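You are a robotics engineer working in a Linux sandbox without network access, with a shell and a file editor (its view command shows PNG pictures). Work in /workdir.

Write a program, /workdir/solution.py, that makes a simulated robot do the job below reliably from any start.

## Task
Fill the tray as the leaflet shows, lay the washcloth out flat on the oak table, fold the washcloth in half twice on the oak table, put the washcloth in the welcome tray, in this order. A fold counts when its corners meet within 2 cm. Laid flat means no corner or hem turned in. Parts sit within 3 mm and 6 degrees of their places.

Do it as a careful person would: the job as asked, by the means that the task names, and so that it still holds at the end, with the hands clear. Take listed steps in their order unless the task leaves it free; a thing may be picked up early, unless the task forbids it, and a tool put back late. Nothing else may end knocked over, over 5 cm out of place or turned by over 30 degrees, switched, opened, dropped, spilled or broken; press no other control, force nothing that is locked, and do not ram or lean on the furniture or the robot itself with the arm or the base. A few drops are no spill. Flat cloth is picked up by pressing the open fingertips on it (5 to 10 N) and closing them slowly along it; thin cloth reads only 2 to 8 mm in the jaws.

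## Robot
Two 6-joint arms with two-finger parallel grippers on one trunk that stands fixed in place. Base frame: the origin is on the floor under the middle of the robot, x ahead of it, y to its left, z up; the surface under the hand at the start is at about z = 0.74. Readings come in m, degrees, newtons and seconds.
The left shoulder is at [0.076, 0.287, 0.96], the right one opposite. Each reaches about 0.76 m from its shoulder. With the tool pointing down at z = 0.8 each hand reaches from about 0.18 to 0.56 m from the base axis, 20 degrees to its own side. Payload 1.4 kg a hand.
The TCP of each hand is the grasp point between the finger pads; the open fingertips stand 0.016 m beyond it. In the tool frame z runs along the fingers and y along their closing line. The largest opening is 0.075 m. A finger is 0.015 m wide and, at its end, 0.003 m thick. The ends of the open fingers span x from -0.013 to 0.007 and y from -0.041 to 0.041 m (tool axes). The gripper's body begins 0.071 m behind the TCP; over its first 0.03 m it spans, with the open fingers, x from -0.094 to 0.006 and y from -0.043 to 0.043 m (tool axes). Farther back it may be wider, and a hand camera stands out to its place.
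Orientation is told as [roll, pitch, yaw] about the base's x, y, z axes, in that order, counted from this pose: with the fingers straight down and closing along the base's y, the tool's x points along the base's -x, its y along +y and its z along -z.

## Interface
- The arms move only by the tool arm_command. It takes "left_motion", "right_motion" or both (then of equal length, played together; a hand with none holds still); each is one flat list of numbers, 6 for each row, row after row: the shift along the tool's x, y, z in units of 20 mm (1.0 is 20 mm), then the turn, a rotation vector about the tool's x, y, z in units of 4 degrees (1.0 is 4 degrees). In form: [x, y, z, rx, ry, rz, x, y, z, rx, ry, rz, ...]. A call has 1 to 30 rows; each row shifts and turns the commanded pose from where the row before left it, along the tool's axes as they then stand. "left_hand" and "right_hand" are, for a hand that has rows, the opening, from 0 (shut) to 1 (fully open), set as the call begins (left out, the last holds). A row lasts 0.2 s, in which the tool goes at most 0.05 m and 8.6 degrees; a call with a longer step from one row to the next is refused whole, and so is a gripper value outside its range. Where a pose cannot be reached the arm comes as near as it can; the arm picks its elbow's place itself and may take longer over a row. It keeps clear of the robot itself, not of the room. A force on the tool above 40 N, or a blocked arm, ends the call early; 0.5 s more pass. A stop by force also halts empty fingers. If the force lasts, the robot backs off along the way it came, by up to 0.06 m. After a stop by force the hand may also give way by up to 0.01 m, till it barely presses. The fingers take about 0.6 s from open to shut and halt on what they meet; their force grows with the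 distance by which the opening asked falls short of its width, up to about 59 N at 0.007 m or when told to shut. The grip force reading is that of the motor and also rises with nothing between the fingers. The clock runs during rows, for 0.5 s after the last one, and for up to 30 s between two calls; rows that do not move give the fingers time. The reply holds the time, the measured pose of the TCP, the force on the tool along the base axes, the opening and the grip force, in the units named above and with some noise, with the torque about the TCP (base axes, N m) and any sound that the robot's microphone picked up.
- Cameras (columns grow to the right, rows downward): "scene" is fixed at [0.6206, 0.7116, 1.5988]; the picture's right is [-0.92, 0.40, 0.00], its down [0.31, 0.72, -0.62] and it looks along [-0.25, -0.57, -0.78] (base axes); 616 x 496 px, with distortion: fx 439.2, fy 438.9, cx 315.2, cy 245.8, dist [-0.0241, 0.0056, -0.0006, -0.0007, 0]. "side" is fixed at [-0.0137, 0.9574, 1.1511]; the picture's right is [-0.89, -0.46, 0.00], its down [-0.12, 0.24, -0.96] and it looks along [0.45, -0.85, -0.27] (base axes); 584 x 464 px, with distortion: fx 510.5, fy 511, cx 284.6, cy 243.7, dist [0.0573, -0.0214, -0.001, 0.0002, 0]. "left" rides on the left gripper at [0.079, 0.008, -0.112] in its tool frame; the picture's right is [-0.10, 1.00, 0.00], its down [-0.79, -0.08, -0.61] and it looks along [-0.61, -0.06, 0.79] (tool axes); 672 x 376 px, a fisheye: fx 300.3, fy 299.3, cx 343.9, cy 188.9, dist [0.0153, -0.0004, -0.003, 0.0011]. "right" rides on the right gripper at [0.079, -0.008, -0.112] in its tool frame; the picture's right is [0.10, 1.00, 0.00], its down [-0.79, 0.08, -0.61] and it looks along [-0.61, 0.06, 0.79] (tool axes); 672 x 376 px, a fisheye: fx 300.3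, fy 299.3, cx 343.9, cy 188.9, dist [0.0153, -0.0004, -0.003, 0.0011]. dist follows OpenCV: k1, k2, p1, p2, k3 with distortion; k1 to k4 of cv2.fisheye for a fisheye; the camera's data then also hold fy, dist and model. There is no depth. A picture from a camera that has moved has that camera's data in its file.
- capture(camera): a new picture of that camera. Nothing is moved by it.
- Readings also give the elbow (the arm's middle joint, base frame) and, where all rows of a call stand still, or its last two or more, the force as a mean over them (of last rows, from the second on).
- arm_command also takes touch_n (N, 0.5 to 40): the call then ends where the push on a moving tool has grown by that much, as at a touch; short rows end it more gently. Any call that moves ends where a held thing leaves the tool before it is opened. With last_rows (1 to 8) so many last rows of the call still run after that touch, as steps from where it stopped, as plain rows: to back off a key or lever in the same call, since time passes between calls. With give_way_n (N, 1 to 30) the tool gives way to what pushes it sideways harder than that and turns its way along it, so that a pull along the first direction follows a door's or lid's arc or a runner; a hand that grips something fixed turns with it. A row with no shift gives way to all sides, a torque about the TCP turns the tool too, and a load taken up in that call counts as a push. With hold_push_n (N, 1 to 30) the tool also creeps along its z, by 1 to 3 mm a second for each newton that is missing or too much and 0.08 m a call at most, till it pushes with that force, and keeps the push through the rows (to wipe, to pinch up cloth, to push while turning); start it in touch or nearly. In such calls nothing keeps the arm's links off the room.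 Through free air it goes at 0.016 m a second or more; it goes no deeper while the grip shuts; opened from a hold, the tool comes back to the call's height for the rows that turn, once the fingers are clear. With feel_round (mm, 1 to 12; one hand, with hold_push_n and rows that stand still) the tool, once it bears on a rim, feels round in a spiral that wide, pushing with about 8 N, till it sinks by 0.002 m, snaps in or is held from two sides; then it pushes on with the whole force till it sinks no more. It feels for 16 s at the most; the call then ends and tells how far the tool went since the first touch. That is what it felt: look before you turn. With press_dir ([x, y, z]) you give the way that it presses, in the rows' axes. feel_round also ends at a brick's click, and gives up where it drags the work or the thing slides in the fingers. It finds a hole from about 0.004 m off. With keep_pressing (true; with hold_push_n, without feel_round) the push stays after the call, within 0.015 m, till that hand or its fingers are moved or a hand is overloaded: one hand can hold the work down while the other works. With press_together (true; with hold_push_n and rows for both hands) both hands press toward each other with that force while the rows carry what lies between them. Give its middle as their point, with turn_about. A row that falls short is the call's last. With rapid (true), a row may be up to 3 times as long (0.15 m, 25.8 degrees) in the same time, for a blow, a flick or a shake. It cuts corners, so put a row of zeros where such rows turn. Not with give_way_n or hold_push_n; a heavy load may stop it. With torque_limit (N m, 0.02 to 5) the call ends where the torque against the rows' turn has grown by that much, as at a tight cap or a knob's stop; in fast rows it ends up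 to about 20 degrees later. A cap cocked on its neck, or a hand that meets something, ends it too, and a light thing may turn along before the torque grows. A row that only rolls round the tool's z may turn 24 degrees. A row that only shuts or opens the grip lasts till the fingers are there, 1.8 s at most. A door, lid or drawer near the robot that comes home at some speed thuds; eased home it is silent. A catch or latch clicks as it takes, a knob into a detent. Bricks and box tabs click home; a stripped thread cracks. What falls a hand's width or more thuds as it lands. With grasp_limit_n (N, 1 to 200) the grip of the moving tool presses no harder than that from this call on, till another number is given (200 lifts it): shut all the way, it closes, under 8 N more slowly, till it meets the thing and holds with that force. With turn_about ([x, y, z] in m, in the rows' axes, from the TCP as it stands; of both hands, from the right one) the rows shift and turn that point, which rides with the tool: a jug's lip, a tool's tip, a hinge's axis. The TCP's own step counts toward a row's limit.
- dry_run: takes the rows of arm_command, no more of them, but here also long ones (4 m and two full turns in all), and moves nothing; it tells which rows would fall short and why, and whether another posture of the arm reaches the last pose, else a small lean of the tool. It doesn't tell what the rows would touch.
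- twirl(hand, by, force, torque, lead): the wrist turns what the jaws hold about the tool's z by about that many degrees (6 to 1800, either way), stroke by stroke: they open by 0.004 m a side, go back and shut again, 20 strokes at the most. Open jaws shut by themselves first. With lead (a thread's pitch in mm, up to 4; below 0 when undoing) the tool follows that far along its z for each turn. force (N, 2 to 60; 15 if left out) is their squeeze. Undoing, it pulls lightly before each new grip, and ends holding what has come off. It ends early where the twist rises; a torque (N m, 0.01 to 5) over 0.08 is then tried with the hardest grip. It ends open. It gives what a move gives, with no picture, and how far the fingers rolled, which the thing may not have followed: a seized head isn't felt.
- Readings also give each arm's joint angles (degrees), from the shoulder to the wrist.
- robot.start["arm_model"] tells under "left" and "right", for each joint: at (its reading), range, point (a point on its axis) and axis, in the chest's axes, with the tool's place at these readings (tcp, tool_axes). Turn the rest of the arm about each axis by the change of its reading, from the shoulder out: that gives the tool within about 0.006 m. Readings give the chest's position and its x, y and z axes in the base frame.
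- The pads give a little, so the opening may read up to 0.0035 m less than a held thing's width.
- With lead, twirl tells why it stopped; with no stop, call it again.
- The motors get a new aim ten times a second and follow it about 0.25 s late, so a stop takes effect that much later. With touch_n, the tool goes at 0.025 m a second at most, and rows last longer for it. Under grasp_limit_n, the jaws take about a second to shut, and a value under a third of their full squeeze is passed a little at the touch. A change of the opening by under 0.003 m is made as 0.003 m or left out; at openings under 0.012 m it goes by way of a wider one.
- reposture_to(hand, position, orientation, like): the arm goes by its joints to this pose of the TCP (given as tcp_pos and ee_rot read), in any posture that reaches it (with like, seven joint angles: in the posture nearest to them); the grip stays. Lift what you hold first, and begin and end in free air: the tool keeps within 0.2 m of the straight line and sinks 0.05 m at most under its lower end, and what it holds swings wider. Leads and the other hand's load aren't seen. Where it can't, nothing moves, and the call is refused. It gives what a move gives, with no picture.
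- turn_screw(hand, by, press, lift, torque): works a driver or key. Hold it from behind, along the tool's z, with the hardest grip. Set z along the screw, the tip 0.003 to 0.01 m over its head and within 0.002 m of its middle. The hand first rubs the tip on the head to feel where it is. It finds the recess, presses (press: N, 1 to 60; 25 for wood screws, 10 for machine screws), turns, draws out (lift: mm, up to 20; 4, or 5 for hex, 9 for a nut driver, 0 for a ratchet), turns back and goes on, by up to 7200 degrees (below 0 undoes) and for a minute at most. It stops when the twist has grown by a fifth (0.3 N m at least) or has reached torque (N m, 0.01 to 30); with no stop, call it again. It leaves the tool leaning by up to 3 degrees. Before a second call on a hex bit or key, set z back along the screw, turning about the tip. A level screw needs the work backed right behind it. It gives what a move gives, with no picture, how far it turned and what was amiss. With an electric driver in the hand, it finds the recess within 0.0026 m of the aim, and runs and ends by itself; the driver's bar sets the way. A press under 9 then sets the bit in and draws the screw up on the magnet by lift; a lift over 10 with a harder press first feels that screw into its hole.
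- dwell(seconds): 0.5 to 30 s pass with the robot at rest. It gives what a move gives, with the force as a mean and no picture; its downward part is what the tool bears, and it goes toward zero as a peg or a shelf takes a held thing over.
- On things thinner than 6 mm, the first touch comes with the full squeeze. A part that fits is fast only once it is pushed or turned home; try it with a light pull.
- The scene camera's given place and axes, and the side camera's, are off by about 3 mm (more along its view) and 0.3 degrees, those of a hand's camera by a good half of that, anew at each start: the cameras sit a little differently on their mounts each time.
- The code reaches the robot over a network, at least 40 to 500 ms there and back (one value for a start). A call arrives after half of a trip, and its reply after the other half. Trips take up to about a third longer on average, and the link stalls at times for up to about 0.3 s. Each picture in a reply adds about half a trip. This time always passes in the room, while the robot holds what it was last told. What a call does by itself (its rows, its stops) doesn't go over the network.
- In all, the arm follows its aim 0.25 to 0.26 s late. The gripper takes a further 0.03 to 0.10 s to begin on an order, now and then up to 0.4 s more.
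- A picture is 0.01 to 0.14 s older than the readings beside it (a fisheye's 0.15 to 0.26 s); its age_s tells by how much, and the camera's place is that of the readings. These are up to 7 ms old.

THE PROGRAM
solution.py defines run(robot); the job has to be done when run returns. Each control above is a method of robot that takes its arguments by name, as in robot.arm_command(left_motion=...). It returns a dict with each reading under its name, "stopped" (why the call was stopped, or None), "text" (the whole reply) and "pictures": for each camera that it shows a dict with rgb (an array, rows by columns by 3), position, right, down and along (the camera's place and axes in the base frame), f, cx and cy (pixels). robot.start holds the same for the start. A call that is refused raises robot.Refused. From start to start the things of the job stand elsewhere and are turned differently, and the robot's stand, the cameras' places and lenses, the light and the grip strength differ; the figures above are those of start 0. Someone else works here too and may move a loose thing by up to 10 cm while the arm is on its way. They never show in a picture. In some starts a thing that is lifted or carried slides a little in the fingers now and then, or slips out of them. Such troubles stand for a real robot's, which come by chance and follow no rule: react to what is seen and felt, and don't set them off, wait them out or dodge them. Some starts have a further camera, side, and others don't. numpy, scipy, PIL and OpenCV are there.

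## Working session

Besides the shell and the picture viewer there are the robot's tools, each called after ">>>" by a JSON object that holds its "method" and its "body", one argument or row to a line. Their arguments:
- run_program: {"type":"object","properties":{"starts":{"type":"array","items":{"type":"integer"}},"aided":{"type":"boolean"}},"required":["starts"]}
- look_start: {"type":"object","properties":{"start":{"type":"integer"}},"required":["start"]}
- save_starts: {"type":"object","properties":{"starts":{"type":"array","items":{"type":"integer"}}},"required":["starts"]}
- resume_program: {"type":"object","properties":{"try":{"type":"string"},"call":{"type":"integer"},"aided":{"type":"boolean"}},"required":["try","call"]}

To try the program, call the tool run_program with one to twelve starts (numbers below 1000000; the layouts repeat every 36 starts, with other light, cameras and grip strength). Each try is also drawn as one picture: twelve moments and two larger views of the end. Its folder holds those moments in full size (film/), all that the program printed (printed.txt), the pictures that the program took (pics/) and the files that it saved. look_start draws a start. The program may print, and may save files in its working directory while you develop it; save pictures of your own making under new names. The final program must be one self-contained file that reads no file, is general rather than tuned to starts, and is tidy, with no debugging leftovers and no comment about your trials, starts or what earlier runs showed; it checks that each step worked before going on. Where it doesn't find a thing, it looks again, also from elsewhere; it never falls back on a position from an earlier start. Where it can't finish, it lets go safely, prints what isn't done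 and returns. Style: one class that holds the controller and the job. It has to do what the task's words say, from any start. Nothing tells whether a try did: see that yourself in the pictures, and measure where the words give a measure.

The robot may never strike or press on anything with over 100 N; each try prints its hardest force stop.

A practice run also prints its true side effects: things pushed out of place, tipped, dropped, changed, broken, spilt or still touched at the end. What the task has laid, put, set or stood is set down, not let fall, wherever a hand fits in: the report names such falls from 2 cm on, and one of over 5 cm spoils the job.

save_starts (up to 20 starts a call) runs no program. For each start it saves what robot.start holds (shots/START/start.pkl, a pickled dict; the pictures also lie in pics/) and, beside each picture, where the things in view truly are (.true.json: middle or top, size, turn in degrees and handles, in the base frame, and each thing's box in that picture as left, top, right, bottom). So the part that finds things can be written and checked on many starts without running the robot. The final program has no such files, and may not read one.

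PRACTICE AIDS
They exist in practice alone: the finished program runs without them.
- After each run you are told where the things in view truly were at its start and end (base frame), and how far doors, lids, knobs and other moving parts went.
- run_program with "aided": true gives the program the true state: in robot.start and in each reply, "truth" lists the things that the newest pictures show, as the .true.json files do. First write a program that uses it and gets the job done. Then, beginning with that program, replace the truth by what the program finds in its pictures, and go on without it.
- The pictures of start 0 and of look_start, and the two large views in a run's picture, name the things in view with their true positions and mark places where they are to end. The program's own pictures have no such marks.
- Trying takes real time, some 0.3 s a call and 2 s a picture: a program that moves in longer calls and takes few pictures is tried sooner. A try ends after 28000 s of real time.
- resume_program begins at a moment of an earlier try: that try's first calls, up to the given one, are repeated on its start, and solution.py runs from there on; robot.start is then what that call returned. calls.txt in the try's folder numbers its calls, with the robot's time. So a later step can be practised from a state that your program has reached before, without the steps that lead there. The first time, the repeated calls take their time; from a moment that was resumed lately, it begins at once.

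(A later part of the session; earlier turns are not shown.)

```bash
cd /workdir/dev; cat src/a_head.py src/b_arm.py
```

```text
"""Fill the welcome tray as its leaflet shows, then flatten, fold and stow the washcloth."""
import contextlib
import itertools

import cv2
import numpy as np
from scipy import ndimage, optimize
from scipy.spatial.transform import Rotation

HANDS = ("left", "right")
OTHER = {"left": "right", "right": "left"}
JOINTS = [0, 1, 3, 4, 5, 6]          # the six real joints among the seven readings
STIFFNESS = np.array([80.0, 80, 80, 10, 10, 10])  # of the joints, N m per radian
RUN_UP = np.radians([1, 1.6, 1.8, -3.4, 1, 1])     # how far they all turn on the last stretch to an exact pose
UP = np.array([0.0, 0.0, 1.0])
TABLE = 0.74                         # height of the table top
CLUTTER = 0.085                      # nothing loose on it stands higher
JAW = 0.075                          # largest opening
PLATE = (0.16, 0.433, 0.861)         # front, half width and top of the plate that carries the arms
TIP = 0.016                          # fingertips beyond the TCP
RELEASE = 0.004                      # how far each finger opens to let a part go
VASE_HEIGHT = 0.048
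GLOSS = 0.002                        # by how much the vase's mirroring wall makes it seem farther in the jaws
CLOTH = 0.297                        # side of the washcloth
STEP = 0.002                         # fineness of its outlines
MARKED = 0.5                         # how much a mark stands out from its rim at the least, as a logarithm
SURE, FAIR = 0.5, 0.3                # how well an outline has to match when found and when followed

# The tray, in its own frame: origin under its middle, x toward the row of holes.
TRAY_HALF = (0.150, 0.105)
TRAY_TOP = 0.022
BAY = (-0.047, 0.0965, 0.0987)       # x of the middle, half sizes
BAY_FLOOR = 0.006
RECESS = (0.0746, 0.0169, 0.0267)
HOLE_X, HOLE_R = 0.122, 0.0151
HOLE_Y = (0.0700, 0.0231, -0.0238, -0.0701)

# What an arm's readings may be off by: joint zeros, give under gravity, play, base and hand offsets.
FLAW_MEAN = np.r_[np.zeros(6), 0.001, 0.0003, 0.012, 0.012, 0.002, 0.001, 0, 0, -0.005, 0, -0.014, np.zeros(6)]
FLAW_SPREAD = np.r_[0.015, 0.015, 0.015, 0.045, 0.035, 0.04, 0.0003, 0.0005, 0.006, 0.006, 0.002, 0.001,
                    0.012, 0.005, 0.004, 0.005, 0.007, 0.0015, 0.0015, 0.002, 0.003, 0.003, 0.003]

# The hand's shape in its tool frame: points on a finger (y from its pad) and balls (x, y, z, radius).
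FINGER = np.array([[0, 0, 0.016], [0, 0.003, 0.016], [0.007, 0.004, 0.009], [-0.013, 0.003, 0.007], [0.008, 0, -0.005],
                   [0.008, 0.007, -0.02], [-0.012, 0.006, -0.01], [-0.033, 0.005, -0.02], [-0.033, 0, -0.02],
                   [0.009, 0.016, -0.043], [-0.02, 0.01, -0.04], [-0.05, 0.008, -0.043], [0.01, 0.026, -0.066],
                   [-0.04, 0.02, -0.066], [-0.088, 0.005, -0.06]])
BALLS = np.array([[x, y, -0.089, 0.02] for x in (-0.076, -0.044, -0.012) for y in (-0.025, 0, 0.025)]
                 + [[-0.044, 0, -0.13, 0.035], [-0.044, 0, -0.17, 0.042], [0.01, 0, -0.125, 0.012],
                    [0.045, 0, -0.125, 0.012], [0.09, 0, -0.122, 0.025]])
GUARD = 0.004 + np.repeat([0, 0.027, 0.01, 0, -0.008], [30, 9, 2, 3, 5])  # what the robot keeps between these and its body


def turn(vector):
    """Rotation matrix (or matrices) of a rotation vector in radians."""
    return Rotation.from_rotvec(vector).as_matrix()


def twist(matrix):
    """Rotation vector of a rotation matrix."""
    return Rotation.from_matrix(matrix).as_rotvec()


def facing(yaw, pitch=0.0, roll=0.0):
    """Tool axes for angles in degrees; a pitch below zero points the fingers forward."""
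    angles = np.stack(np.broadcast_arrays(roll, pitch, yaw), -1)
    return Rotation.from_euler("xyz", angles, degrees=True).as_matrix() * [-1, 1, -1]


def unit(vector):
    vector = np.asarray(vector, float)
    return vector / (np.linalg.norm(vector, axis=-1, keepdims=True) + 1e-12)


def size(vector):
    return np.linalg.norm(vector, axis=-1)


def heading(vector):
    """Direction of a vector in the table's plane, in degrees."""
    return np.degrees(np.arctan2(vector[1], vector[0]))


def toward(degrees):
    """Level unit vector of a heading."""
    angle = np.radians(degrees)
    return np.stack([np.cos(angle), np.sin(angle), 0 * angle], -1)


def wrap(degrees, period=360):
    return (degrees + period / 2) % period - period / 2


def spot(xy, z):
    return np.array([xy[0], xy[1], z])


def ramp(value, low, high):
    return np.clip((value - low) / (high - low), 0, 1)


def enclosed(outline):
    """Area inside a level outline, above zero if it runs counterclockwise."""
    x, y = outline[:, 0], outline[:, 1]
    return (x @ np.roll(y, -1) - y @ np.roll(x, -1)) / 2


def shape(profile, balls, grip, square=False, crown=None, mark=None):
    """A mesh of stacked rings from rows (z, half length, half width, tinted up to the next row), all in mm.

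    balls cover the part; grip is the height at which it is held; crown is the radius and the heights of an
    untinted head that may hide the rest; mark is the height and radius of a round spot on top, and the tint it lacks.
    """
    rows = np.concatenate([np.linspace(a, [*b[:3], a[3]], int(size(np.subtract(a, b)[:3]) / 6) + 1, endpoint=False)
                           for a, b in zip(profile, profile[1:])] + [profile[-1:]])
    circle = toward(np.arange(32) * 11.25)
    ring = np.clip(circle * 2 ** 0.5, -1, 1) if square else circle
    mesh = ring * rows[:, None, [1, 2, 0]] + rows[:, :1, None] * UP
    head = None if crown is None else np.concatenate([circle * crown[0] + z * UP for z in crown[1:]]) / 1000
    return dict(mesh=mesh / 1000, tinted=rows[:-1, 3] > 0, balls=np.array(balls) / 1000, grip=grip / 1000,
                crown=head, square=square, mark=mark and (mark[0] / 1000, mark[1] / 1000, mark[2]))


FLASK = shape([(0, 0, 0, 1), (0, 14.5, 14.5, 1), (0.6, 15, 15, 1), (22.4, 15, 15, 0), (47, 15, 15, 1), (56, 15, 15, 1),
               (61, 12.8, 12.8, 1), (64, 9.5, 9.5, 0)],
              [(0, 0, 12, 15), (0, 0, 30, 15), (0, 0, 48, 15), (0, 0, 69, 10)], 48, crown=(9.5, 64, 78))
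VASE = shape([(0, 0, 0, 1), (0, 12.5, 12.5, 1), (2.5, 15, 15, 1), (48, 15, 15, 1), (48, 0, 0, 1)],
             [(0, 0, 12, 15), (0, 0, 34, 15)], 37, mark=(48, 4.8, 2))
FLOWER = shape([(0, 0, 0, 1), (0, 2.5, 2.5, 1), (51, 2.5, 2.5, 1), (54, 5.5, 5.5, 1), (62, 5.5, 5.5, 0)],
               [(0, 0, 5, 4), (0, 0, 20, 4), (0, 0, 35, 4), (0, 0, 60, 20)], 64, crown=(18, 62, 66), mark=(64.5, 3.1, 1))
SOAP = shape([(0, 0, 0, 1), (0, 23.5, 13.5, 1), (2.5, 25.7, 15.7, 1), (21.5, 25.7, 15.7, 1), (24, 23.5, 13.5, 1), (24, 0, 0, 1)],
             [(-11, 0, 8, 18), (11, 0, 8, 18)], 17, square=True)
BLOCK = shape([(0, 0, 0, 1), (0, 22, 22, 1), (28, 22, 22, 1), (28, 0, 0, 1)],
              [(x, y, 14, 14) for x in (-10, 10) for y in (-10, 10)], 20, square=True, mark=(28, 3, 2))

# Each part with the mix of redness, blueness and brightness that sets it off, and its seat in the tray.
PARTS = {
    "yellow flask": dict(FLASK, mix=(-0.5, -1, 0), seat=(HOLE_X, HOLE_Y[0], BAY_FLOOR), rim=TRAY_TOP),
    "pink flask": dict(FLASK, mix=(1, 1, 0), seat=(HOLE_X, HOLE_Y[1], BAY_FLOOR), rim=TRAY_TOP),
    "blue flask": dict(FLASK, mix=(-1, 0.6, -0.2), seat=(HOLE_X, HOLE_Y[2], BAY_FLOOR), rim=TRAY_TOP),
    "vase": dict(VASE, mix=(-0.8, 0, -0.6), seat=(HOLE_X, HOLE_Y[3], BAY_FLOOR), rim=TRAY_TOP),
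    "flower": dict(FLOWER, mix=(-1, -0.4, 0), seat=(HOLE_X, HOLE_Y[3], BAY_FLOOR + 0.012), rim=BAY_FLOOR + VASE_HEIGHT),
    "soap": dict(SOAP, mix=(-1.5, -1, 0), seat=(RECESS[0], 0, 0.012), rim=TRAY_TOP),
    "block": dict(BLOCK, mix=None),
}
ORDER = [name for name, part in PARTS.items() if "seat" in part]


class Housekeeper:
    """Controller of the two arms, their sight, and the job."""

    def __init__(self, robot):
        self.robot = robot
        self.now = robot.start
        self.arm = {h: self.read_arm(h) for h in HANDS}
        self.flaw = {h: FLAW_MEAN.copy() for h in HANDS}
        self.aim = {h: self.reading(h) for h in HANDS}
        self.mount = {h: self.read_mount(h) for h in HANDS}
        self.dice = np.random.default_rng(0)
        self.last_moved = None
        self.busy = set()
        self.shunned = {hand: [] for hand in HANDS}
        self.backdrop = 1.0
        self.tray = None
        self.sightings = []
        self.things = {}
        self.oak = {}
        self.seated = []
        self.load = None
        self.clues = []
        self.blind = []
        self.edge = self.site = self.home = None
        self.folded = False
        self.doubled = []
        self.patience = 12

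    # ------------------------------------------------------------------ kinematics

    def read_arm(self, hand):
        """Link lengths and joint ranges from the robot's description of an arm."""
        model = self.robot.start["arm_model"][hand]
        chest = np.array(self.robot.start["chest position"])
        at = np.radians(model["at"])[JOINTS]
        point = np.array(model["point"])[JOINTS] + chest
        roll_axis = unit(model["axis"][6])
        wrist = point[5] + roll_axis * ((point[4] - point[5]) @ roll_axis)
        forearm = point[3] - point[2]
        return dict(
            side=1 if hand == "right" else -1, range=np.radians(model["range"])[JOINTS],
            base=spot(point[0], point[1, 2]), lead=size(point[1, :2] - point[0, :2]),
            upper=size(point[2] - point[1]), fore=size(forearm), link=size(wrist - point[3]),
            kink=at[1] + at[2] - np.arctan2(size(forearm[:2]), forearm[2]),
            wrist=np.array(model["tool_axes"]) @ (wrist - chest - model["tcp"]))

    def read_mount(self, hand):
        """Place and axes of a hand's camera in its tool frame."""
        picture = self.robot.start["pictures"][hand]
        place, axes = self.reading(hand)
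        return axes.T @ (picture["position"] - place), axes.T @ self.given_axes(picture)

    def reading(self, hand):
        roll, pitch, yaw = self.now[hand + "_ee_rot"]
        return np.array(self.now[hand + "_tcp_pos"]), facing(yaw, pitch, roll)

    def chain(self, hand, q):
        """Tool place, tool axes and the points shoulder, elbow, forearm's end and wrist."""
        arm = self.arm[hand]
        q = np.moveaxis(np.asarray(q), -1, 0)[..., None]
        swing = np.degrees(arm["side"] * q[0, ..., 0])
        out, across = toward(swing), toward(swing + 90)
        slope = q[1] + q[2] + q[3]
        shoulder = arm["base"] + arm["lead"] * out
        elbow = shoulder + arm["upper"] * (np.sin(q[1]) * out + np.cos(q[1]) * UP)
        bend = q[1] + q[2] - arm["kink"]
        end = elbow + arm["fore"] * (np.sin(bend) * out + np.cos(bend) * UP)
        link = np.sin(slope) * out + np.cos(slope) * UP
        back = np.cos(slope) * out - np.sin(slope) * UP
        lean, roll = arm["side"] * (np.pi / 2 - q[4]), arm["side"] * q[5]
        beside = np.cos(lean) * across - np.sin(lean) * link
        axes = np.stack([np.cos(roll) * back + np.sin(roll) * beside, np.cos(roll) * beside - np.sin(roll) * back,
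                         np.cos(lean) * link + np.sin(lean) * across], -1)
        wrist = end + arm["link"] * link
        return wrist - axes @ arm["wrist"], axes, (shoulder, elbow, end, wrist), (out, across, back)

    def solve(self, hand, place, axes):
        """Joint angles for tool poses; the elbow is left straight where a pose is too far."""
        arm = self.arm[hand]
        reach = place + axes @ arm["wrist"] - arm["base"]
        swing = np.arctan2(reach[..., 1], reach[..., 0])
        out, across = toward(np.degrees(swing)), toward(np.degrees(swing) + 90)
        along = axes[..., 2]
        slope = np.arctan2((along * out).sum(-1), along[..., 2]) % (2 * np.pi)
        r = size(reach[..., :2]) - arm["lead"] - arm["link"] * np.sin(slope)
        z = reach[..., 2] - arm["link"] * np.cos(slope)
        upper, fore = arm["upper"], arm["fore"]
        bend = np.arccos(np.clip((r * r + z * z - upper ** 2 - fore ** 2) / (2 * upper * fore), -1, 1))
        lift = np.arctan2(r, z) - np.arctan2(fore * np.sin(bend), upper + fore * np.cos(bend))
        ahead = np.sin(slope)[..., None] * UP - np.cos(slope)[..., None] * out
        lean = np.arcsin(np.clip((along * across).sum(-1), -1, 1))
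        roll = np.arctan2((axes[..., 1] * ahead).sum(-1), -(axes[..., 0] * ahead).sum(-1))
        side = arm["side"]
        return np.stack([side * swing, lift, bend + arm["kink"], slope - lift - bend - arm["kink"],
                         np.pi / 2 - side * lean, side * roll], -1)

    def slack(self, hand, q):
        """Degrees to the nearest joint limit or to a straight elbow."""
        arm = self.arm[hand]
        room = np.minimum(q - arm["range"][:, 0], arm["range"][:, 1] - q).min(-1)
        return np.degrees(np.minimum(room, (q[..., 2] - arm["kink"] - 0.1) / 2))

    def within_range(self, hand, q):
        low, high = self.arm[hand]["range"].T
        return np.clip(q, np.maximum(low + 0.005, np.where(np.arange(6) == 2, self.arm[hand]["kink"] + 0.11, -9)), high - 0.005)

    def give(self, hand, q, flaw):
        """How far each joint truly stands from its reading."""
        place, axes, (shoulder, elbow, end, wrist), (out, across, back) = self.chain(hand, q)
        grip = place + axes @ [-0.035, 0, -0.1]
        masses = [(1.47, (shoulder + elbow) / 2), (0.98, (elbow + end) / 2), (0.87, (end + 3 * wrist) / 4), (0.75, grip)]
        load = [9.8 * sum(m * ((c - pivot) * out).sum(-1) for m, c in masses[k:])
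                for k, pivot in enumerate((shoulder, elbow, end))]
        load.append(self.arm[hand]["side"] * (back * np.cross(grip - wrist, -7.35 * UP)).sum(-1))
        load = np.stack(load, -1)
        error = np.zeros(np.shape(q)) + flaw[:6]
        error[..., 1:5] += flaw[6:10] * load
        error[..., 3:5] += flaw[10:12] * np.tanh(load[..., 2:] / 0.05)
        return error

    def true_pose(self, hand, q, flaw=None):
        """Where the tool truly is at these joint readings."""
        flaw = self.flaw[hand] if flaw is None else flaw
        place, axes = self.chain(hand, q + self.give(hand, q, flaw))[:2]
        base, tilt = self.arm[hand]["base"], turn([flaw[15], flaw[16], 0])
        return (place + axes @ flaw[17:20] - base) @ tilt.T + base + flaw[12:15], tilt @ axes @ turn(flaw[20:23])

    def joints_for(self, hand, place, axes):
        """Joint readings at which the tool truly has this pose."""
        flaw = self.flaw[hand]
        base, tilt = self.arm[hand]["base"], turn([flaw[15], flaw[16], 0])
        axes = tilt.T @ axes @ turn(flaw[20:23]).T
        q = self.solve(hand, (place - base - flaw[12:15]) @ tilt + base - axes @ flaw[17:20], axes)
        readings = q - self.give(hand, q - flaw[:6], flaw)
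        straight = q[..., 2] < self.arm[hand]["kink"] + 0.02
        readings[..., 2] = np.where(straight, self.arm[hand]["kink"], readings[..., 2])
        return readings

    def joints(self, hand):
        return self.solve(hand, *self.reading(hand))

    def pose(self, hand):
        """True pose of the tool now."""
        return self.true_pose(hand, self.joints(hand))

    def goal(self, hand):
        """True pose that the tool is commanded to."""
        return self.true_pose(hand, self.solve(hand, *self.aim[hand]))

    def width(self, hand):
        return self.now[hand + "_gripper_width"]

    # ------------------------------------------------------------------ motion

    @contextlib.contextmanager
    def attempt(self, remedy):
        """A piece of work after whose failure the remedy is applied, so that it can be tried again."""
        try:
            yield
        except RuntimeError as trouble:
            self.say("TROUBLE", trouble)
            for _ in range(2):
                with contextlib.suppress(RuntimeError):
                    return remedy()

    @contextlib.contextmanager
    def at_work(self, hands):
        """A while in which these hands stay where they are, and neither make way nor go to look."""
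        self.busy = set(hands)
        try:
            yield
        finally:
            self.busy = set()

    @staticmethod
    def strides(places, axes, step, degrees):
        """How many rows of this length and turn it takes from each pose to the next."""
        spins = np.degrees(size(twist(axes[1:] @ axes[:-1].transpose(0, 2, 1))))
        return np.maximum(size(np.diff(places, axis=0)) / step, spins / degrees)

    @staticmethod
    def resample(marks, stations, track, **options):
        return np.stack([np.interp(marks, stations, column, **options) for column in track.T], 1)

    def play(self, tracks, grip=None, **options):
        """Run joint tracks of one or both hands as rows; returns why it stopped early, if it did."""
        count, strides, poses = max(len(track) for track in tracks.values()), [], {}
        tracks = {hand: np.vstack([self.solve(hand, *self.aim[hand]), track] + [track[-1]] * (count - len(track))) for hand, track in tracks.items()}
        for hand, track in tracks.items():
            self.last_moved = hand
            if self.slack(hand, track[-1]) < 0:
                raise RuntimeError(f"a pose is beyond the {hand} arm")
            strides.append(self.strides(*self.chain(hand, track)[:2], 0.046, 8))
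        marks = np.concatenate([k + np.linspace(0, 1, int(stride) + 2)[1:] for k, stride in enumerate(np.max(strides, 0))])
        for hand, track in tracks.items():
            poses[hand] = list(zip(*self.chain(hand, self.resample(marks, np.arange(count + 1), track))[:2]))
        for hand, width in (grip or {}).items():
            options[hand + "_hand"] = float(np.clip(width / JAW, 0, 1))
        for first in range(0, len(marks), 30):
            aim = dict(self.aim)
            for hand in tracks:
                rows = []
                for place, axes in poses[hand][first:first + 30]:
                    was, old = aim[hand]
                    rows += [*(old.T @ (place - was) / 0.02), *(np.degrees(twist(old.T @ axes)) / 4)]
                    aim[hand] = place, axes
                options[hand + "_motion"] = [round(float(value), 5) for value in rows]
            try:
                self.now, self.aim = self.robot.arm_command(**options), aim
            except self.robot.Refused as refusal:
                raise RuntimeError(f"a move was refused: {refusal}") from refusal
            why = self.now["stopped"] or next((text for key, text in self.now.items() if "out of reach" in key), None)
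            for hand in tracks:
                if any(key.startswith(hand + " hand out of reach") for key in self.now):
                    self.shunned[hand].append(self.solve(hand, *self.aim[hand]))
                if why:
                    self.aim[hand] = self.reading(hand)
            if why:
                return why
        return None

    def lines(self, paths, step, stray):
        """Joint tracks that take one or both tools, in step, on straight lines through true poses, or within stray of them."""
        was = {hand: self.goal(hand) for hand in paths}
        tracks = {hand: [] for hand in paths}
        for leg in zip(*paths.values()):
            shifts = {hand: (np.asarray(place, float) - was[hand][0], twist(was[hand][1].T @ (was[hand][1] if axes is None else axes)))
                      for hand, (place, axes) in zip(paths, leg)}
            count = max(max(size(shift) / step, np.degrees(size(spin)) / min(7.5, 400 * step)) for shift, spin in shifts.values())
            share = np.linspace(0, 1, int(count) + 2)[1:, None]
            for hand, (shift, spin) in shifts.items():
                places, turns = was[hand][0] + share * shift, was[hand][1] @ turn(share * spin)
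                tracks[hand].append(self.within_range(hand, self.joints_for(hand, places, turns)))
                if size(self.true_pose(hand, tracks[hand][-1])[0] - places).max() > stray:
                    raise RuntimeError(f"a straight move is beyond the {hand} arm")
                was[hand] = places[-1], turns[-1]
        return {hand: np.concatenate(track) for hand, track in tracks.items()}

    def glide(self, paths, step=0.03, grip=None, rest=0, stray=0.012, **options):
        """Straight moves of one or both tools through lists of true poses."""
        tracks = self.lines(paths, step, stray)
        for hand, track in tracks.items():
            tracks[hand] = np.concatenate([track] + [track[-1:]] * rest)
        return self.play(tracks, None if grip is None else dict.fromkeys(paths, grip), **options)

    def move(self, hand, place, axes=None, step=0.03, **options):
        return self.glide({hand: [(place, axes)]}, step, **options)

    def hold_still(self, hands, rows=1, width=None, **options):
        """Rows without a move, for the jaws or for pressing."""
        tracks = {hand: np.array([self.within_range(hand, self.solve(hand, *self.aim[hand]))] * rows) for hand in hands}
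        return self.play(tracks, None if width is None else dict.fromkeys(hands, width), **options)

    def settle(self, hand, place, axes, within=0.0007, tries=5):
        """Shift the command until the tool is read to be at a place in spite of the joints' friction."""
        for _ in range(tries):
            miss = place - self.pose(hand)[0]
            if size(miss[:2]) < within and abs(miss[2]) < 2.5 * within:
                return
            aim = self.goal(hand)[0]
            if size(aim + miss - place) > 0.012:
                return
            self.steer(hand, [(aim + 0.4 * miss, axes), (aim + 0.8 * miss, axes)])

    def steer(self, hand, path, step=0.03, **options):
        """Straight moves of one tool, which nothing is expected to stop."""
        why = self.glide({hand: path}, step, **options)
        if why:
            raise RuntimeError(f"the {hand} arm was stopped: {why}")
```

```bash
cd /workdir/dev; cat src/c_sight.py src/d_plan.py src/e_reach.py | head -c 29500
```

```text
    # ------------------------------------------------------------------ cameras

    @staticmethod
    def given_axes(picture):
        return Rotation.from_matrix(np.array([picture["right"], picture["down"], picture["along"]]).T).as_matrix()

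    def camera_pose(self, hand, place, axes):
        offset, facing_axes = self.mount[hand]
        return place + axes @ offset, axes @ facing_axes

    def view_of(self, camera, picture):
        """A picture with its camera's true pose and a mask of the pixels that show the room."""
        view = dict(picture, camera=camera, place=np.array(picture["position"]), axes=self.given_axes(picture))
        view["free"] = np.ones(picture["rgb"].shape[:2], bool)
        if camera in HANDS:
            offset, facing_axes = self.mount[camera]
            tool_axes = view["axes"] @ facing_axes.T
            view["q"] = self.solve(camera, view["place"] - tool_axes @ offset, tool_axes)
            view["tool"] = self.true_pose(camera, view["q"])
            view["place"], view["axes"] = self.camera_pose(camera, *view["tool"])
            view["free"] = self.free_pixels(camera, view.setdefault("width", self.width(camera)))
        return view

    def look(self, camera):
        return self.view_of(camera, self.robot.capture(camera=camera)["pictures"][camera])

    def free_pixels(self, hand, width):
        """Pixels of a hand's camera that lie inside its lens circle and beside its gripper."""
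        lens = self.robot.start["pictures"][hand]
        view = dict(lens, place=self.mount[hand][0], axes=self.mount[hand][1])
        free = np.zeros(lens["rgb"].shape[:2], np.uint8)
        cv2.circle(free, (int(lens["cx"]), int(lens["cy"])), 322, 1, -1)
        blade = np.array([[0.007, 0.004, 0.014], [0.009, 0.008, -0.02], [0.010, 0.026, -0.06], [0.010, 0.029, -0.072],
                          [-0.07, 0.02, -0.072], [-0.07, 0, -0.07], [-0.02, 0, 0], [-0.007, 0, 0.016], [0.005, 0, 0.017]])
        for side in (-1, 1):
            outline = self.project(view, (blade + [0, width / 2, 0]) * [1, side, 1])
            cv2.fillPoly(free, [np.round(outline).astype(np.int32)], 0)
        cv2.rectangle(free, (150, 272), (550, free.shape[0]), 0, -1)
        return cv2.erode(free, np.ones((9, 9), np.uint8)) > 0

    @staticmethod
    def project(view, points):
        """Pixels of points in the room."""
        local = (np.asarray(points, float) - view["place"]) @ view["axes"]
        x, y, z, k = local[..., 0], local[..., 1], local[..., 2], view["dist"]
        if view["model"] == "fisheye":
            r = np.hypot(x, y) + 1e-12
            angle = np.arctan2(r, z)
            a2 = angle * angle
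            scale = angle * (1 + a2 * (k[0] + a2 * (k[1] + a2 * (k[2] + a2 * k[3])))) / r
            x, y = x * scale, y * scale
        else:
            x, y = x / np.maximum(z, 1e-3), y / np.maximum(z, 1e-3)
            r2 = np.minimum(x * x + y * y, 2)
            scale = 1 + r2 * (k[0] + r2 * (k[1] + r2 * k[4]))
            x, y = (x * scale + 2 * k[2] * x * y + k[3] * (r2 + 2 * x * x),
                    y * scale + k[2] * (r2 + 2 * y * y) + 2 * k[3] * x * y)
        return np.stack([view["f"] * x + view["cx"], view["fy"] * y + view["cy"]], -1)

    @staticmethod
    def rays(view, pixels):
        """Unit directions in the room of pixels."""
        flat = np.asarray(pixels, float).reshape(-1, 1, 2)
        lens = np.array([[view["f"], 0, view["cx"]], [0, view["fy"], view["cy"]], [0, 0, 1]])
        undo = cv2.fisheye.undistortPoints if view["model"] == "fisheye" else cv2.undistortPoints
        plane = undo(flat, lens, np.array(view["dist"], float))[:, 0]
        return (unit(np.c_[plane, np.ones(len(plane))]) @ view["axes"].T).reshape(np.shape(pixels)[:-1] + (3,))

    def on_level(self, view, pixels, z):
        """Points at height z that pixels show."""
        rays = self.rays(view, pixels)
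        return view["place"] + rays * ((z - view["place"][2]) / np.minimum(rays[..., 2:], -1e-3))

    @staticmethod
    def sample(image, pixels):
        """Interpolated values of an image at pixels of any shape; zero outside it."""
        shape = pixels.shape[:-1]
        flat = pixels.reshape(-1, 2).astype(np.float32)
        grid = np.resize(flat, (-(-len(flat) // 1024), 1024, 2))
        values = cv2.remap(image.astype(np.float32, copy=False), grid, None, cv2.INTER_LINEAR)
        return values.reshape((-1,) + image.shape[2:])[:len(flat)].reshape(shape + image.shape[2:])

    @staticmethod
    def clear(view, pixels):
        """Which of these pixels show the room."""
        limit = np.array(view["free"].shape[::-1]) - 1
        column, row = np.moveaxis(np.clip(np.round(pixels), 0, limit).astype(int), -1, 0)
        return view["free"][row, column] & ((pixels >= 0) & (pixels <= limit)).all(-1)

    @staticmethod
    def level_grid(low, high, z, cell):
        """Points of a level raster; the first index runs along x, the second along y."""
        x, y = np.meshgrid(np.arange(low[0], high[0], cell), np.arange(low[1], high[1], cell), indexing="ij")
        return np.stack([x, y, np.full_like(x, z)], -1)

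    def tints(self, view):
        """Per pixel: redness, blueness and brightness, as logarithms relative to the oak."""
        if "tints" not in view:
            log = np.log(cv2.GaussianBlur(view["rgb"].astype(np.float32), (0, 0), 0.7) + 6)
            tints = np.dstack([log[..., 0] - log[..., 1], log[..., 2] - log[..., 1], log[..., 1]])
            pixels = self.project(view, self.level_grid((0.25, -0.45), (0.7, 0.6), TABLE, 0.01))
            found = self.sample(tints, pixels)[self.clear(view, pixels)]
            oak = found[(abs(found[:, 0] - 0.17) < 0.17) & (abs(found[:, 1] + 0.32) < 0.2) & (found[:, 2] > 4)]
            known = self.oak.setdefault(view["camera"], [])
            if len(oak) > 100:
                known.append(np.median(oak[oak[:, 2] >= np.percentile(oak[:, 2], 40)], 0))
            view["tints"] = tints - np.median(known or [(0.17, -0.3, 5.2)], 0).astype(np.float32)
        return view["tints"]

    # ------------------------------------------------------------------ the tray, and the arms' flaws

    def tray_points(self, local, tray=None):
        """Points of the tray's frame in the room."""
        x, y, yaw = self.tray if tray is None else tray
        return np.asarray(local, float) @ turn([0, 0, yaw]).T + [x, y, TABLE]

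    def tray_local(self, points):
        """Points of the room in the tray's frame."""
        return (points - self.tray_points([0, 0, 0])) @ turn([0, 0, self.tray[2]])

    @staticmethod
    def tray_edges():
        """Points on the edges of the tray's top, their directions off the top, and which are its outline."""
        points, normals, outer = [], [], []
        for (middle, half_x, half_y), sign, step in (((0, 0.1497, 0.1046), 1, 0.006), (BAY, -1, 0.006), (RECESS, -1, 0.004)):
            for nx, ny in ((1, 0), (-1, 0), (0, 1), (0, -1)):
                run = half_y if nx else half_x
                for t in np.linspace(0.004 - run, run - 0.004, int(2 * run / step)):
                    points.append([middle + nx * half_x + abs(ny) * t, ny * half_y + abs(nx) * t, TRAY_TOP])
                    normals.append([sign * nx, sign * ny, 0])
                    outer.append(sign > 0)
        for y, out in itertools.product(HOLE_Y, toward(np.arange(24) * 15.0)):
            points.append(HOLE_R * out + [HOLE_X, y, TRAY_TOP])
            normals.append(-out)
            outer.append(False)
        return np.array(points), np.array(normals, float), np.array(outer)

    @staticmethod
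    def slopes(view, blur):
        """Gradients of brightness and of redness, relative to the local level."""
        image = cv2.GaussianBlur(view["rgb"].astype(np.float32), (0, 0), blur)
        level = cv2.GaussianBlur(image, (0, 0), 6) + 8
        slope = np.stack([cv2.Sobel(image, cv2.CV_32F, 1, 0), cv2.Sobel(image, cv2.CV_32F, 0, 1)], -2) / (8 * level[..., None, :])
        return [slope @ np.float32(mix) * view["free"][..., None] for mix in ([0.4, 0.45, 0.15], [1.3, -1.7, -0.1])]

    def edge_pixels(self, view, points, normals, tangents):
        """Pixels of edge points and the unit normals of those edges in the picture."""
        pixels = self.project(view, points)
        along = self.project(view, points + 1e-3 * tangents) - pixels
        across = unit(along[:, ::-1] * [1, -1])
        off = self.project(view, points + 1e-3 * normals) - pixels
        return pixels, across * np.sign((off * across).sum(1))[:, None]

    @staticmethod
    def peaks(response, offsets):
        """Offset and strength of the best ridge in each column; strength 0 where it lies at an end."""
        best = (response * np.exp(-0.5 * (offsets[:, None] / offsets[-1]) ** 2)).argmax(0)
        height = response[best, np.arange(response.shape[1])]
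        weight = np.clip(response - 0.6 * height, 0, None) * (abs(offsets[:, None] - offsets[best]) <= 1.5)
        inside = (best > 0) & (best < len(offsets) - 1)
        return (weight * offsets[:, None]).sum(0) / (weight.sum(0) + 1e-9), height * inside

    def fit_to_tray(self, view, search=0.0, leeway=(0.015, 0.1)):
        """The camera pose under which the tray's edges match the picture, or None.

        search is how many degrees to hunt around first; leeway is the trust in the given pose (m, rad).
        """
        local, normals, outer = self.tray_edges()
        points, normals = self.tray_points(local), normals @ turn([0, 0, self.tray[2]]).T
        tangents = np.cross(normals, UP)
        against_table = outer & (((view["place"] - points) * normals).sum(1) < 0.01)
        fit = dict(view)

        def response(slopes, pixels, across):
            bright, red = (-(self.sample(slope, pixels) * across).sum(-1) for slope in slopes)
            return np.where(against_table, red, bright)

        if search:
            slopes, best = self.slopes(view, 2.0), -np.inf
            angles = np.radians(np.arange(-search, search + 0.1, 0.5))
            for roll in np.radians(np.arange(-(search // 3), search // 3 + 1) * 2):
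                trial = dict(view, axes=view["axes"] @ turn([0, 0, roll]))
                pixels, across = self.edge_pixels(trial, points, normals, tangents)
                du, dv = ((self.project(dict(trial, axes=trial["axes"] @ turn(d)), points) - pixels) / 0.01
                          for d in ([0.01, 0, 0], [0, 0.01, 0]))
                shifted = pixels + angles[:, None, None, None] * du + angles[:, None, None] * dv
                score = np.tanh(response(slopes, shifted, across) / 0.05).sum(-1)
                if score.max() > best:
                    i, j = np.unravel_index(score.argmax(), score.shape)
                    best, fit["axes"] = score.max(), trial["axes"] @ turn([angles[i], angles[j], 0])
        slopes = self.slopes(view, 0.8)
        prior = np.diag(np.repeat(leeway, 3) ** -2.0)
        for reach in (7, 5, 4, 3, 2.5, 2, 2):
            pixels, across = self.edge_pixels(fit, points, normals, tangents)
            offsets = np.arange(-reach, reach + 0.01, 0.25)
            miss, strength = self.peaks(response(slopes, pixels + offsets[:, None, None] * across, across), offsets)
            seen = self.clear(view, pixels)
            usable = seen & (strength > 0.025)
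            effect = np.stack([((self.project(dict(fit, place=fit["place"] + d[:3], axes=turn(d[3:]) @ fit["axes"]), points)
                                 - pixels) * across).sum(1) / 1e-4 for d in np.eye(6) * 1e-4], 1)
            drift = np.r_[fit["place"] - view["place"], twist(fit["axes"] @ view["axes"].T)]
            weight = usable * 2.0
            for _ in range(6):
                information = effect.T @ (effect * weight[:, None])
                change = np.linalg.solve(information + prior, effect.T @ (weight * miss) - prior @ drift)
                rest = miss - effect @ change
                weight = 2 * usable / (1 + (4 * rest / reach) ** 2)
            fit["place"], fit["axes"] = fit["place"] + change[:3], turn(change[3:]) @ fit["axes"]
        fit["information"], fit["matched"], fit["seen"] = information, (usable & (abs(rest) < 1)).sum(), seen.sum()
        return fit if fit["matched"] > max(70, 0.45 * fit["seen"]) else None

    def spot_tray(self, view):
        """Rough x, y and yaw of the tray from its colour and its dark holes, or None."""
        cell = 0.005
        grid = self.level_grid((0.1, -0.65), (0.85, 0.35), TABLE + TRAY_TOP, cell)
        pixels = self.project(view, grid)
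        red, blue, bright = np.moveaxis(self.sample(self.tints(view), pixels), -1, 0)
        seen = self.clear(view, pixels)
        teak = (red > 0.16) & (red < 0.62) & (blue < -0.03) & (bright > -1.7)
        oak = (abs(red) < 0.1) & (abs(blue) < 0.15) & (bright > -0.6)
        x, y = np.meshgrid(np.arange(-44, 45) * cell, np.arange(-44, 45) * cell, indexing="ij")
        best = (0.3, None)
        for yaw in np.radians(np.arange(-30, 31, 3)):
            beyond = np.maximum(abs(x * np.cos(yaw) + y * np.sin(yaw)) - TRAY_HALF[0], abs(y * np.cos(yaw) - x * np.sin(yaw)) - TRAY_HALF[1])
            inside, ring = np.float32(beyond < 0), np.float32((beyond > 0.005) & (beyond < 0.035))
            score = (cv2.filter2D(np.float32(teak & seen) - np.float32(oak & seen), -1, inside / inside.sum())
                     + cv2.filter2D(np.float32(oak & seen) - np.float32(teak & seen), -1, 0.5 * ring / ring.sum()))
            if score.max() > best[0]:
                best = score.max(), np.r_[grid.reshape(-1, 3)[score.argmax(), :2], yaw]
        return best[1]

    def learn_from(self, view, search=0.0):
        """Fit a hand's picture to the tray and keep it for the calibration."""
        fit = self.fit_to_tray(view, search)
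        if fit is not None:
            spread = 4 * np.linalg.inv(fit["information"] + np.eye(6)) + np.diag([0.0005] * 3 + [0.0012] * 3) ** 2
            frame = turn([0, 0, self.tray[2]])
            self.sightings.append(dict(
                hand=view["camera"], q=view["q"], place=frame.T @ (fit["place"] - self.tray_points([0, 0, 0])),
                axes=frame.T @ fit["axes"], weight=np.linalg.cholesky(np.linalg.inv(spread)).T))
        return fit

    def calibrate(self):
        """The flaws of both arms and the tray's pose that best explain all sightings of the tray."""
        count = len(FLAW_MEAN)
        groups = {hand: {key: np.array([s[key] for s in self.sightings if s["hand"] == hand])
                         for key in ("q", "place", "axes", "weight")} for hand in HANDS}

        def residuals(x):
            parts = [x[3:]]
            for k, (hand, group) in enumerate(groups.items()):
                if len(group["q"]):
                    flaw = FLAW_MEAN + FLAW_SPREAD * x[3 + k * count:3 + (k + 1) * count]
                    place, axes = self.camera_pose(hand, *self.true_pose(hand, group["q"], flaw))
                    seen_axes = turn([0, 0, x[2]]) @ group["axes"]
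                    miss = np.c_[self.tray_points(group["place"], x[:3]) - place, twist(seen_axes @ axes.transpose(0, 2, 1))]
                    parts.append((group["weight"] @ miss[..., None]).ravel())
            return np.concatenate(parts)

        start = np.concatenate([self.tray] + [(self.flaw[hand] - FLAW_MEAN) / FLAW_SPREAD for hand in HANDS])
        scale = np.r_[0.005, 0.005, 0.01, np.ones(2 * count)]
        x = optimize.least_squares(residuals, start, x_scale=scale, loss="soft_l1", f_scale=2.5, max_nfev=12).x
        self.tray = x[:3]
        for k, hand in enumerate(HANDS):
            self.flaw[hand] = FLAW_MEAN + FLAW_SPREAD * x[3 + k * count:3 + (k + 1) * count]

    # ------------------------------------------------------------------ keeping clear

    def body(self, hand, q, width):
        """Centres and radii of balls that cover the hand and the arm at these joint readings."""
        place, axes = self.true_pose(hand, q)
        shoulder, elbow, end, wrist = self.chain(hand, q)[2]
        finger = FINGER + [0, width / 2, 0]
        local = np.concatenate([finger, finger * [1, -1, 1], BALLS[:, :3]])
        points = place[..., None, :] + local @ np.swapaxes(axes, -1, -2)
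        links = np.stack([elbow + share * (end - elbow) for share in (0, 0.25, 0.5, 0.75, 1)], -2)
        return np.concatenate([points, links], -2), np.r_[np.zeros(2 * len(finger)), BALLS[:, 3], np.full(5, 0.045)]

    def ground(self, points):
        """Distance from points to the table and the tray."""
        height = points[..., 2] - TABLE
        if self.tray is None:
            return height
        local = self.tray_local(points)
        solid = np.maximum((abs(local[..., :2]) - TRAY_HALF).max(-1), height - TRAY_TOP)
        bay = np.maximum((abs(local[..., :2] - (BAY[0], 0)) - BAY[1:]).max(-1), BAY_FLOOR - height)
        return np.minimum(height, np.maximum(solid, -bay))

    def gap(self, points, skip=()):
        """Distance from points to the things that are known to stand on the table."""
        gaps = np.ones(points.shape[:-1])
        for name, thing in self.things.items():
            for x, y, radius, top in thing["posts"] * (name not in skip):
                gaps = np.minimum(gaps, np.maximum(np.hypot(points[..., 0] - x, points[..., 1] - y) - radius, points[..., 2] - top))
        return gaps

    def trunk(self, hand, q, points, other):
        """Distance from the points of an arm's body to the robot's plate and pole and to both upper arms, the other in this posture."""
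        x, y, z = np.moveaxis(points, -1, 0)
        beyond = np.stack([x, abs(y), z], -1) - PLATE
        gaps = np.minimum(size(np.clip(beyond, 0, None)) + np.minimum(beyond.max(-1), 0), np.hypot(x, y) - 0.01)
        own = self.upper_arm(hand, q, points)
        own[..., -5:] = 1
        return np.minimum(np.minimum(gaps, own), self.upper_arm(OTHER[hand], other, points) - 0.035)

    def upper_arm(self, hand, q, points):
        """Distance from points to an arm's base and upper arm."""
        shoulder, elbow = (joint[..., None, :] for joint in self.chain(hand, q)[2][:2])
        along = np.clip(((points - shoulder) * unit(elbow - shoulder)).sum(-1, keepdims=True), 0, self.arm[hand]["upper"])
        base = self.arm[hand]["base"]
        return np.minimum(size(points - shoulder - along * unit(elbow - shoulder)) - 0.035,
                          np.maximum(size(points[..., :2] - base[:2]) - 0.06, points[..., 2] - base[2] - 0.02))

    def room(self, hand, q, width=None, skip=(), low=False):
        """Free distance round an arm at these joint readings; below zero where it touches or cannot go.

        Unless low, it has to keep above everything that may stand on the table.
        """
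        points, radii = self.body(hand, q, self.width(hand) if width is None else width)
        if low:
            ground = self.ground(points)
            gaps = np.where((radii == 0) & (ground > 0), 1, ground)
        else:
            gaps = points[..., 2] - TABLE - CLUTTER
        gaps = np.minimum(gaps, self.gap(points, skip))
        gaps = np.minimum(gaps, self.backdrop + 0.25 * (points[..., 2] - TABLE) - points[..., 0])
        other = OTHER[hand]
        posture = self.rest(other) if "arm" in skip else self.joints(other)
        room = (np.minimum(gaps, self.trunk(hand, q, points, posture) - GUARD) - radii).min(-1)
        if "arm" not in skip:
            room = np.minimum(room, self.apart((points, radii), self.body(other, posture, self.width(other))) - 0.05)
        for shunned in self.shunned[hand]:
            room = np.where(abs(q - shunned)[..., :5].max(-1) < 0.1, -1, room)
        return np.minimum(room, (self.slack(hand, q) - 1.5) / 100)

    @staticmethod
    def apart(one, other):
        """Least distance between two bodies."""
        coarse = np.r_[1, 9, 16, 24, 30, 32, 36, 38:49]
        spans = size(one[0][..., coarse, None, :] - other[0][..., None, coarse, :])
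        return (spans - one[1][coarse, None] - other[1][coarse]).min((-1, -2))

    def route(self, hand, goal, step=0.04, below=0.0, skip=()):
        """A free joint track to a posture, arching over what is in the way; None if there is none."""
        start = self.solve(hand, *self.aim[hand])
        share = np.linspace(0, 1, 41)[:, None]
        arch = np.sin(np.pi * share) ** 0.7
        for rise, fold, swing in itertools.product((0, 0.12, 0.25, 0.4, 0.6), (0, -0.3, 0.3), (0, -0.4)):
            track = start + share * (goal - start) + arch * [swing, -rise, fold, 0, 0, 0]
            room = self.room(hand, track, skip=skip)
            place, axes = self.true_pose(hand, track)
            if below:
                room = np.minimum(room, place[:, 2] - below - TABLE - CLUTTER + 0.01)
            if room[-1] > -0.005 and room.min() >= min(0.02, room[0] - 0.002, room[-1] - 0.002):
                rows = np.r_[0, np.cumsum(self.strides(place, axes, step, min(7.5, 250 * step)) + 1e-6)]
                return self.resample(np.linspace(0, rows[-1], int(rows[-1]) + 2)[1:], rows, track)
        return None

    def travel(self, hand, goal, grip=None, **options):
        """Take an arm to a posture through free air; the other one makes way unless it is at work."""
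        track = self.route(hand, goal, **options)
        if track is None and OTHER[hand] not in self.busy:
            self.park(OTHER[hand])
            track = self.route(hand, goal, **options)
        if track is None:
            raise RuntimeError(f"no free way for the {hand} arm")
        if self.play({hand: track}, None if grip is None else {hand: grip}):
            raise RuntimeError(f"the {hand} arm was stopped on its way")

    def rest(self, hand):
        """The posture in which an arm is out of the way."""
        side = self.arm[hand]["side"]
        return self.solve(hand, np.array([0.25, -0.5 * side, 1.02]), facing(-45 * side, -10))

    def park(self, hand):
        """Take an arm out of the way; the other one goes first if it bars the way and is free."""
        if np.allclose(self.joints(hand), self.rest(hand), atol=0.1):
            return
        for arm in [hand] + [OTHER[hand], hand] * (OTHER[hand] not in self.busy):
            track = self.route(arm, self.rest(arm))
            if track is not None and not self.play({arm: track}) and arm == hand:
                return
        raise RuntimeError(f"the {hand} arm cannot get out of the way")

    # ------------------------------------------------------------------ choosing where to look from

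    def vantage(self, hand, points, distance, slant, unlike, differ, count=2500):
        """A posture whose camera shows the points from about this far and this many degrees off the vertical.

        unlike holds earlier views to differ from, by a chord of directions. Returns its cost, the posture and the share of the points shown.
        """
        points = np.asarray(points, float).reshape(-1, 3)
        middle, dice = points.mean(0), self.dice
        offset, facing_axes = self.mount[hand]
        lens = dict(self.robot.start["pictures"][hand], place=np.zeros(3), axes=np.eye(3))
        free = cv2.erode(np.pad(self.free_pixels(hand, JAW).astype(np.uint8), 1), np.ones((25, 25), np.uint8))[1:-1, 1:-1]
        pixels = dice.permutation(np.argwhere(free[::4, ::4]))[:count, ::-1] * 4.0
        out = heading(middle - self.arm[hand]["base"])
        tilt = facing(out, dice.uniform(-60, 25, count), dice.uniform(-35, 35, count))
        axes = tilt @ turn(dice.uniform(-2, 2, count)[:, None] * UP)
        sight = ((axes @ facing_axes) @ self.rays(lens, pixels)[..., None])[..., 0]
        far = dice.uniform(0.85, 1.5, count)
        q = self.joints_for(hand, middle - sight * (distance * far)[:, None] - axes @ offset, axes)
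        cost = abs(np.degrees(np.arccos(-sight[:, 2])) - slant) / 40 + abs(np.log(far)) * 1.5
        cost += abs(q - self.joints(hand)).max(1) * 0.1
        for view in unlike:
            cost += np.clip(1 - size(sight - unit(middle - view["place"])) / differ, 0, 1) * differ / 0.6
            if view["camera"] == hand:
                cost += 0.5 * np.clip(1 - abs(q[:, 5] - view["q"][5]), 0, 1)
        usable = self.slack(hand, q) > 4
        if not usable.any():
            return np.inf, None, 0.0
        q, cost = q[usable], cost[usable]
        place, axes = self.camera_pose(hand, *self.true_pose(hand, q))
        shown = self.sample(free, self.project(dict(lens, place=place[:, None], axes=axes), points)).mean(1)
        cost += 4 * (1 - shown)
        order = np.argsort(cost)[:300]
        line = middle + unit(place[order] - middle)[:, None] * np.arange(0.04, 0.2, 0.015)[:, None]
        blocked = self.gap(line)
        if OTHER[hand] in self.busy:
            balls, radii = self.body(OTHER[hand], self.joints(OTHER[hand]), self.width(OTHER[hand]))
            blocked = np.minimum(blocked, (size(line[..., None, :] - balls) - radii).min(-1))
        cost[order] += 1.5 * ramp(blocked.min(1), 0.015, 0)
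        order = order[self.room(hand, q[order], JAW, skip=["arm"] * (OTHER[hand] not in self.busy)) > 0.02]
        order = order[np.argsort(cost[order])]
        return (cost[order[0]], q[order[0]], shown[order[0]]) if len(order) else (np.inf, None, 0.0)

    def observe(self, hands, points, distance, slant=0.0, unlike=(), differ=0.6):
        """Take the better placed of these hands to where its camera shows the points, and look; None if neither can."""
        for _ in range(3):
            options = {hand: self.vantage(hand, points, distance, slant, unlike, differ) for hand in hands if hand not in self.busy}
            hand = min(options, key=lambda hand: options[hand][0] + 0.2 * (hand != self.last_moved))
            _, q, shown = options[hand]
            if shown < 0.3:
                break
            if OTHER[hand] not in self.busy:
                self.park(OTHER[hand])
            try:
                self.travel(hand, q, JAW)
                return self.look(hand)
            except RuntimeError:
                self.shunned[hand].append(q)
        return None

    @staticmethod
    def patch(middle, half, z=TABLE):
        """Points that span a level square or rectangle."""
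        return spot(middle, z) + np.array(list(itertools.product((-1, 0, 1), (-1, 0, 1), [0]))) * spot(np.ones(2) * half, 0)

    def find_tray(self):
        """Rough pose of the tray, from the first pictures or else from a look round."""
        views = [self.view_of(name, picture) for name, picture in self.robot.start["pictures"].items() if name != "side"]
        views.sort(key=lambda view: view["camera"] != "scene")
        for view in views:
            self.tray = self.spot_tray(view)
            if self.tray is not None:
                return
        for hand, y in (("right", -0.25), ("left", 0.1), ("right", -0.45)):
            view = self.observe([hand], self.patch((0.45, y), 0.2), 0.45, 15)
            self.tray = view and self.spot_tray(view)
            if self.tray is not None:
                return
        raise RuntimeError("the tray is not to be seen")

    def get_bearings(self):
        """Look at the tray from many postures of each arm, to learn where it is and how the arms err."""
        self.find_tray()
        self.backdrop = self.tray[0] + 0.34
        views = []
        for hand in ("right", "left"):
            fitted = []
            for attempt in range(12):
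                outline = self.tray_points([[x, y, TRAY_TOP] for x in (-0.14, 0, 0.14) for y in (-0.1, 0, 0.1)])
                view = self.observe([hand], outline, (0.3, 0.22)[attempt % 2], (20, 35, 10)[attempt % 3], fitted)
                if view is None:
                    continue
                if not self.sightings:
                    rough = self.spot_tray(view)
                    self.tray = self.tray if rough is None else rough
                if self.learn_from(view, 3 if fitted else 7) is not None:
                    self.calibrate()
                    fitted.append(view)
                if len(fitted) == 6:
                    break
            else:
                raise RuntimeError(f"the {hand} camera cannot make out the tray")
            views += fitted
        return [self.view_of(view["camera"], view) for view in views]

    def eased(self, hand, place, axes, width=0.02, skip=("arm",)):
        """The least tilt of these tool axes with which a hand is comfortable at a place."""
        tilts = np.array([lean * toward(way) for lean in range(0, 76, 5) for way in range(0, 360, 30)])
        options = turn(np.radians(tilts)) @ axes
        q = self.joints_for(hand, np.asarray(place, float), options)
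        room = self.room(hand, q, width, skip, low=True)
        cost = size(tilts) + 4 * np.clip(10 - self.slack(hand, q), 0, None) + 15 * ramp(room, 0.015, 0.005) + 1000 * (room < 0.005)
        return options[cost.argmin()]

    def bearing(self, hand, q, force):
        """Joint aims with which the tool, held up at these readings, pushes with this force."""
        tips = [place + TIP * axes[..., 2] for place, axes, *_ in (self.chain(hand, q), self.chain(hand, q + 1e-4 * np.eye(6)))]
        return q + (tips[1] - tips[0]) @ force / 1e-4 / STIFFNESS
```

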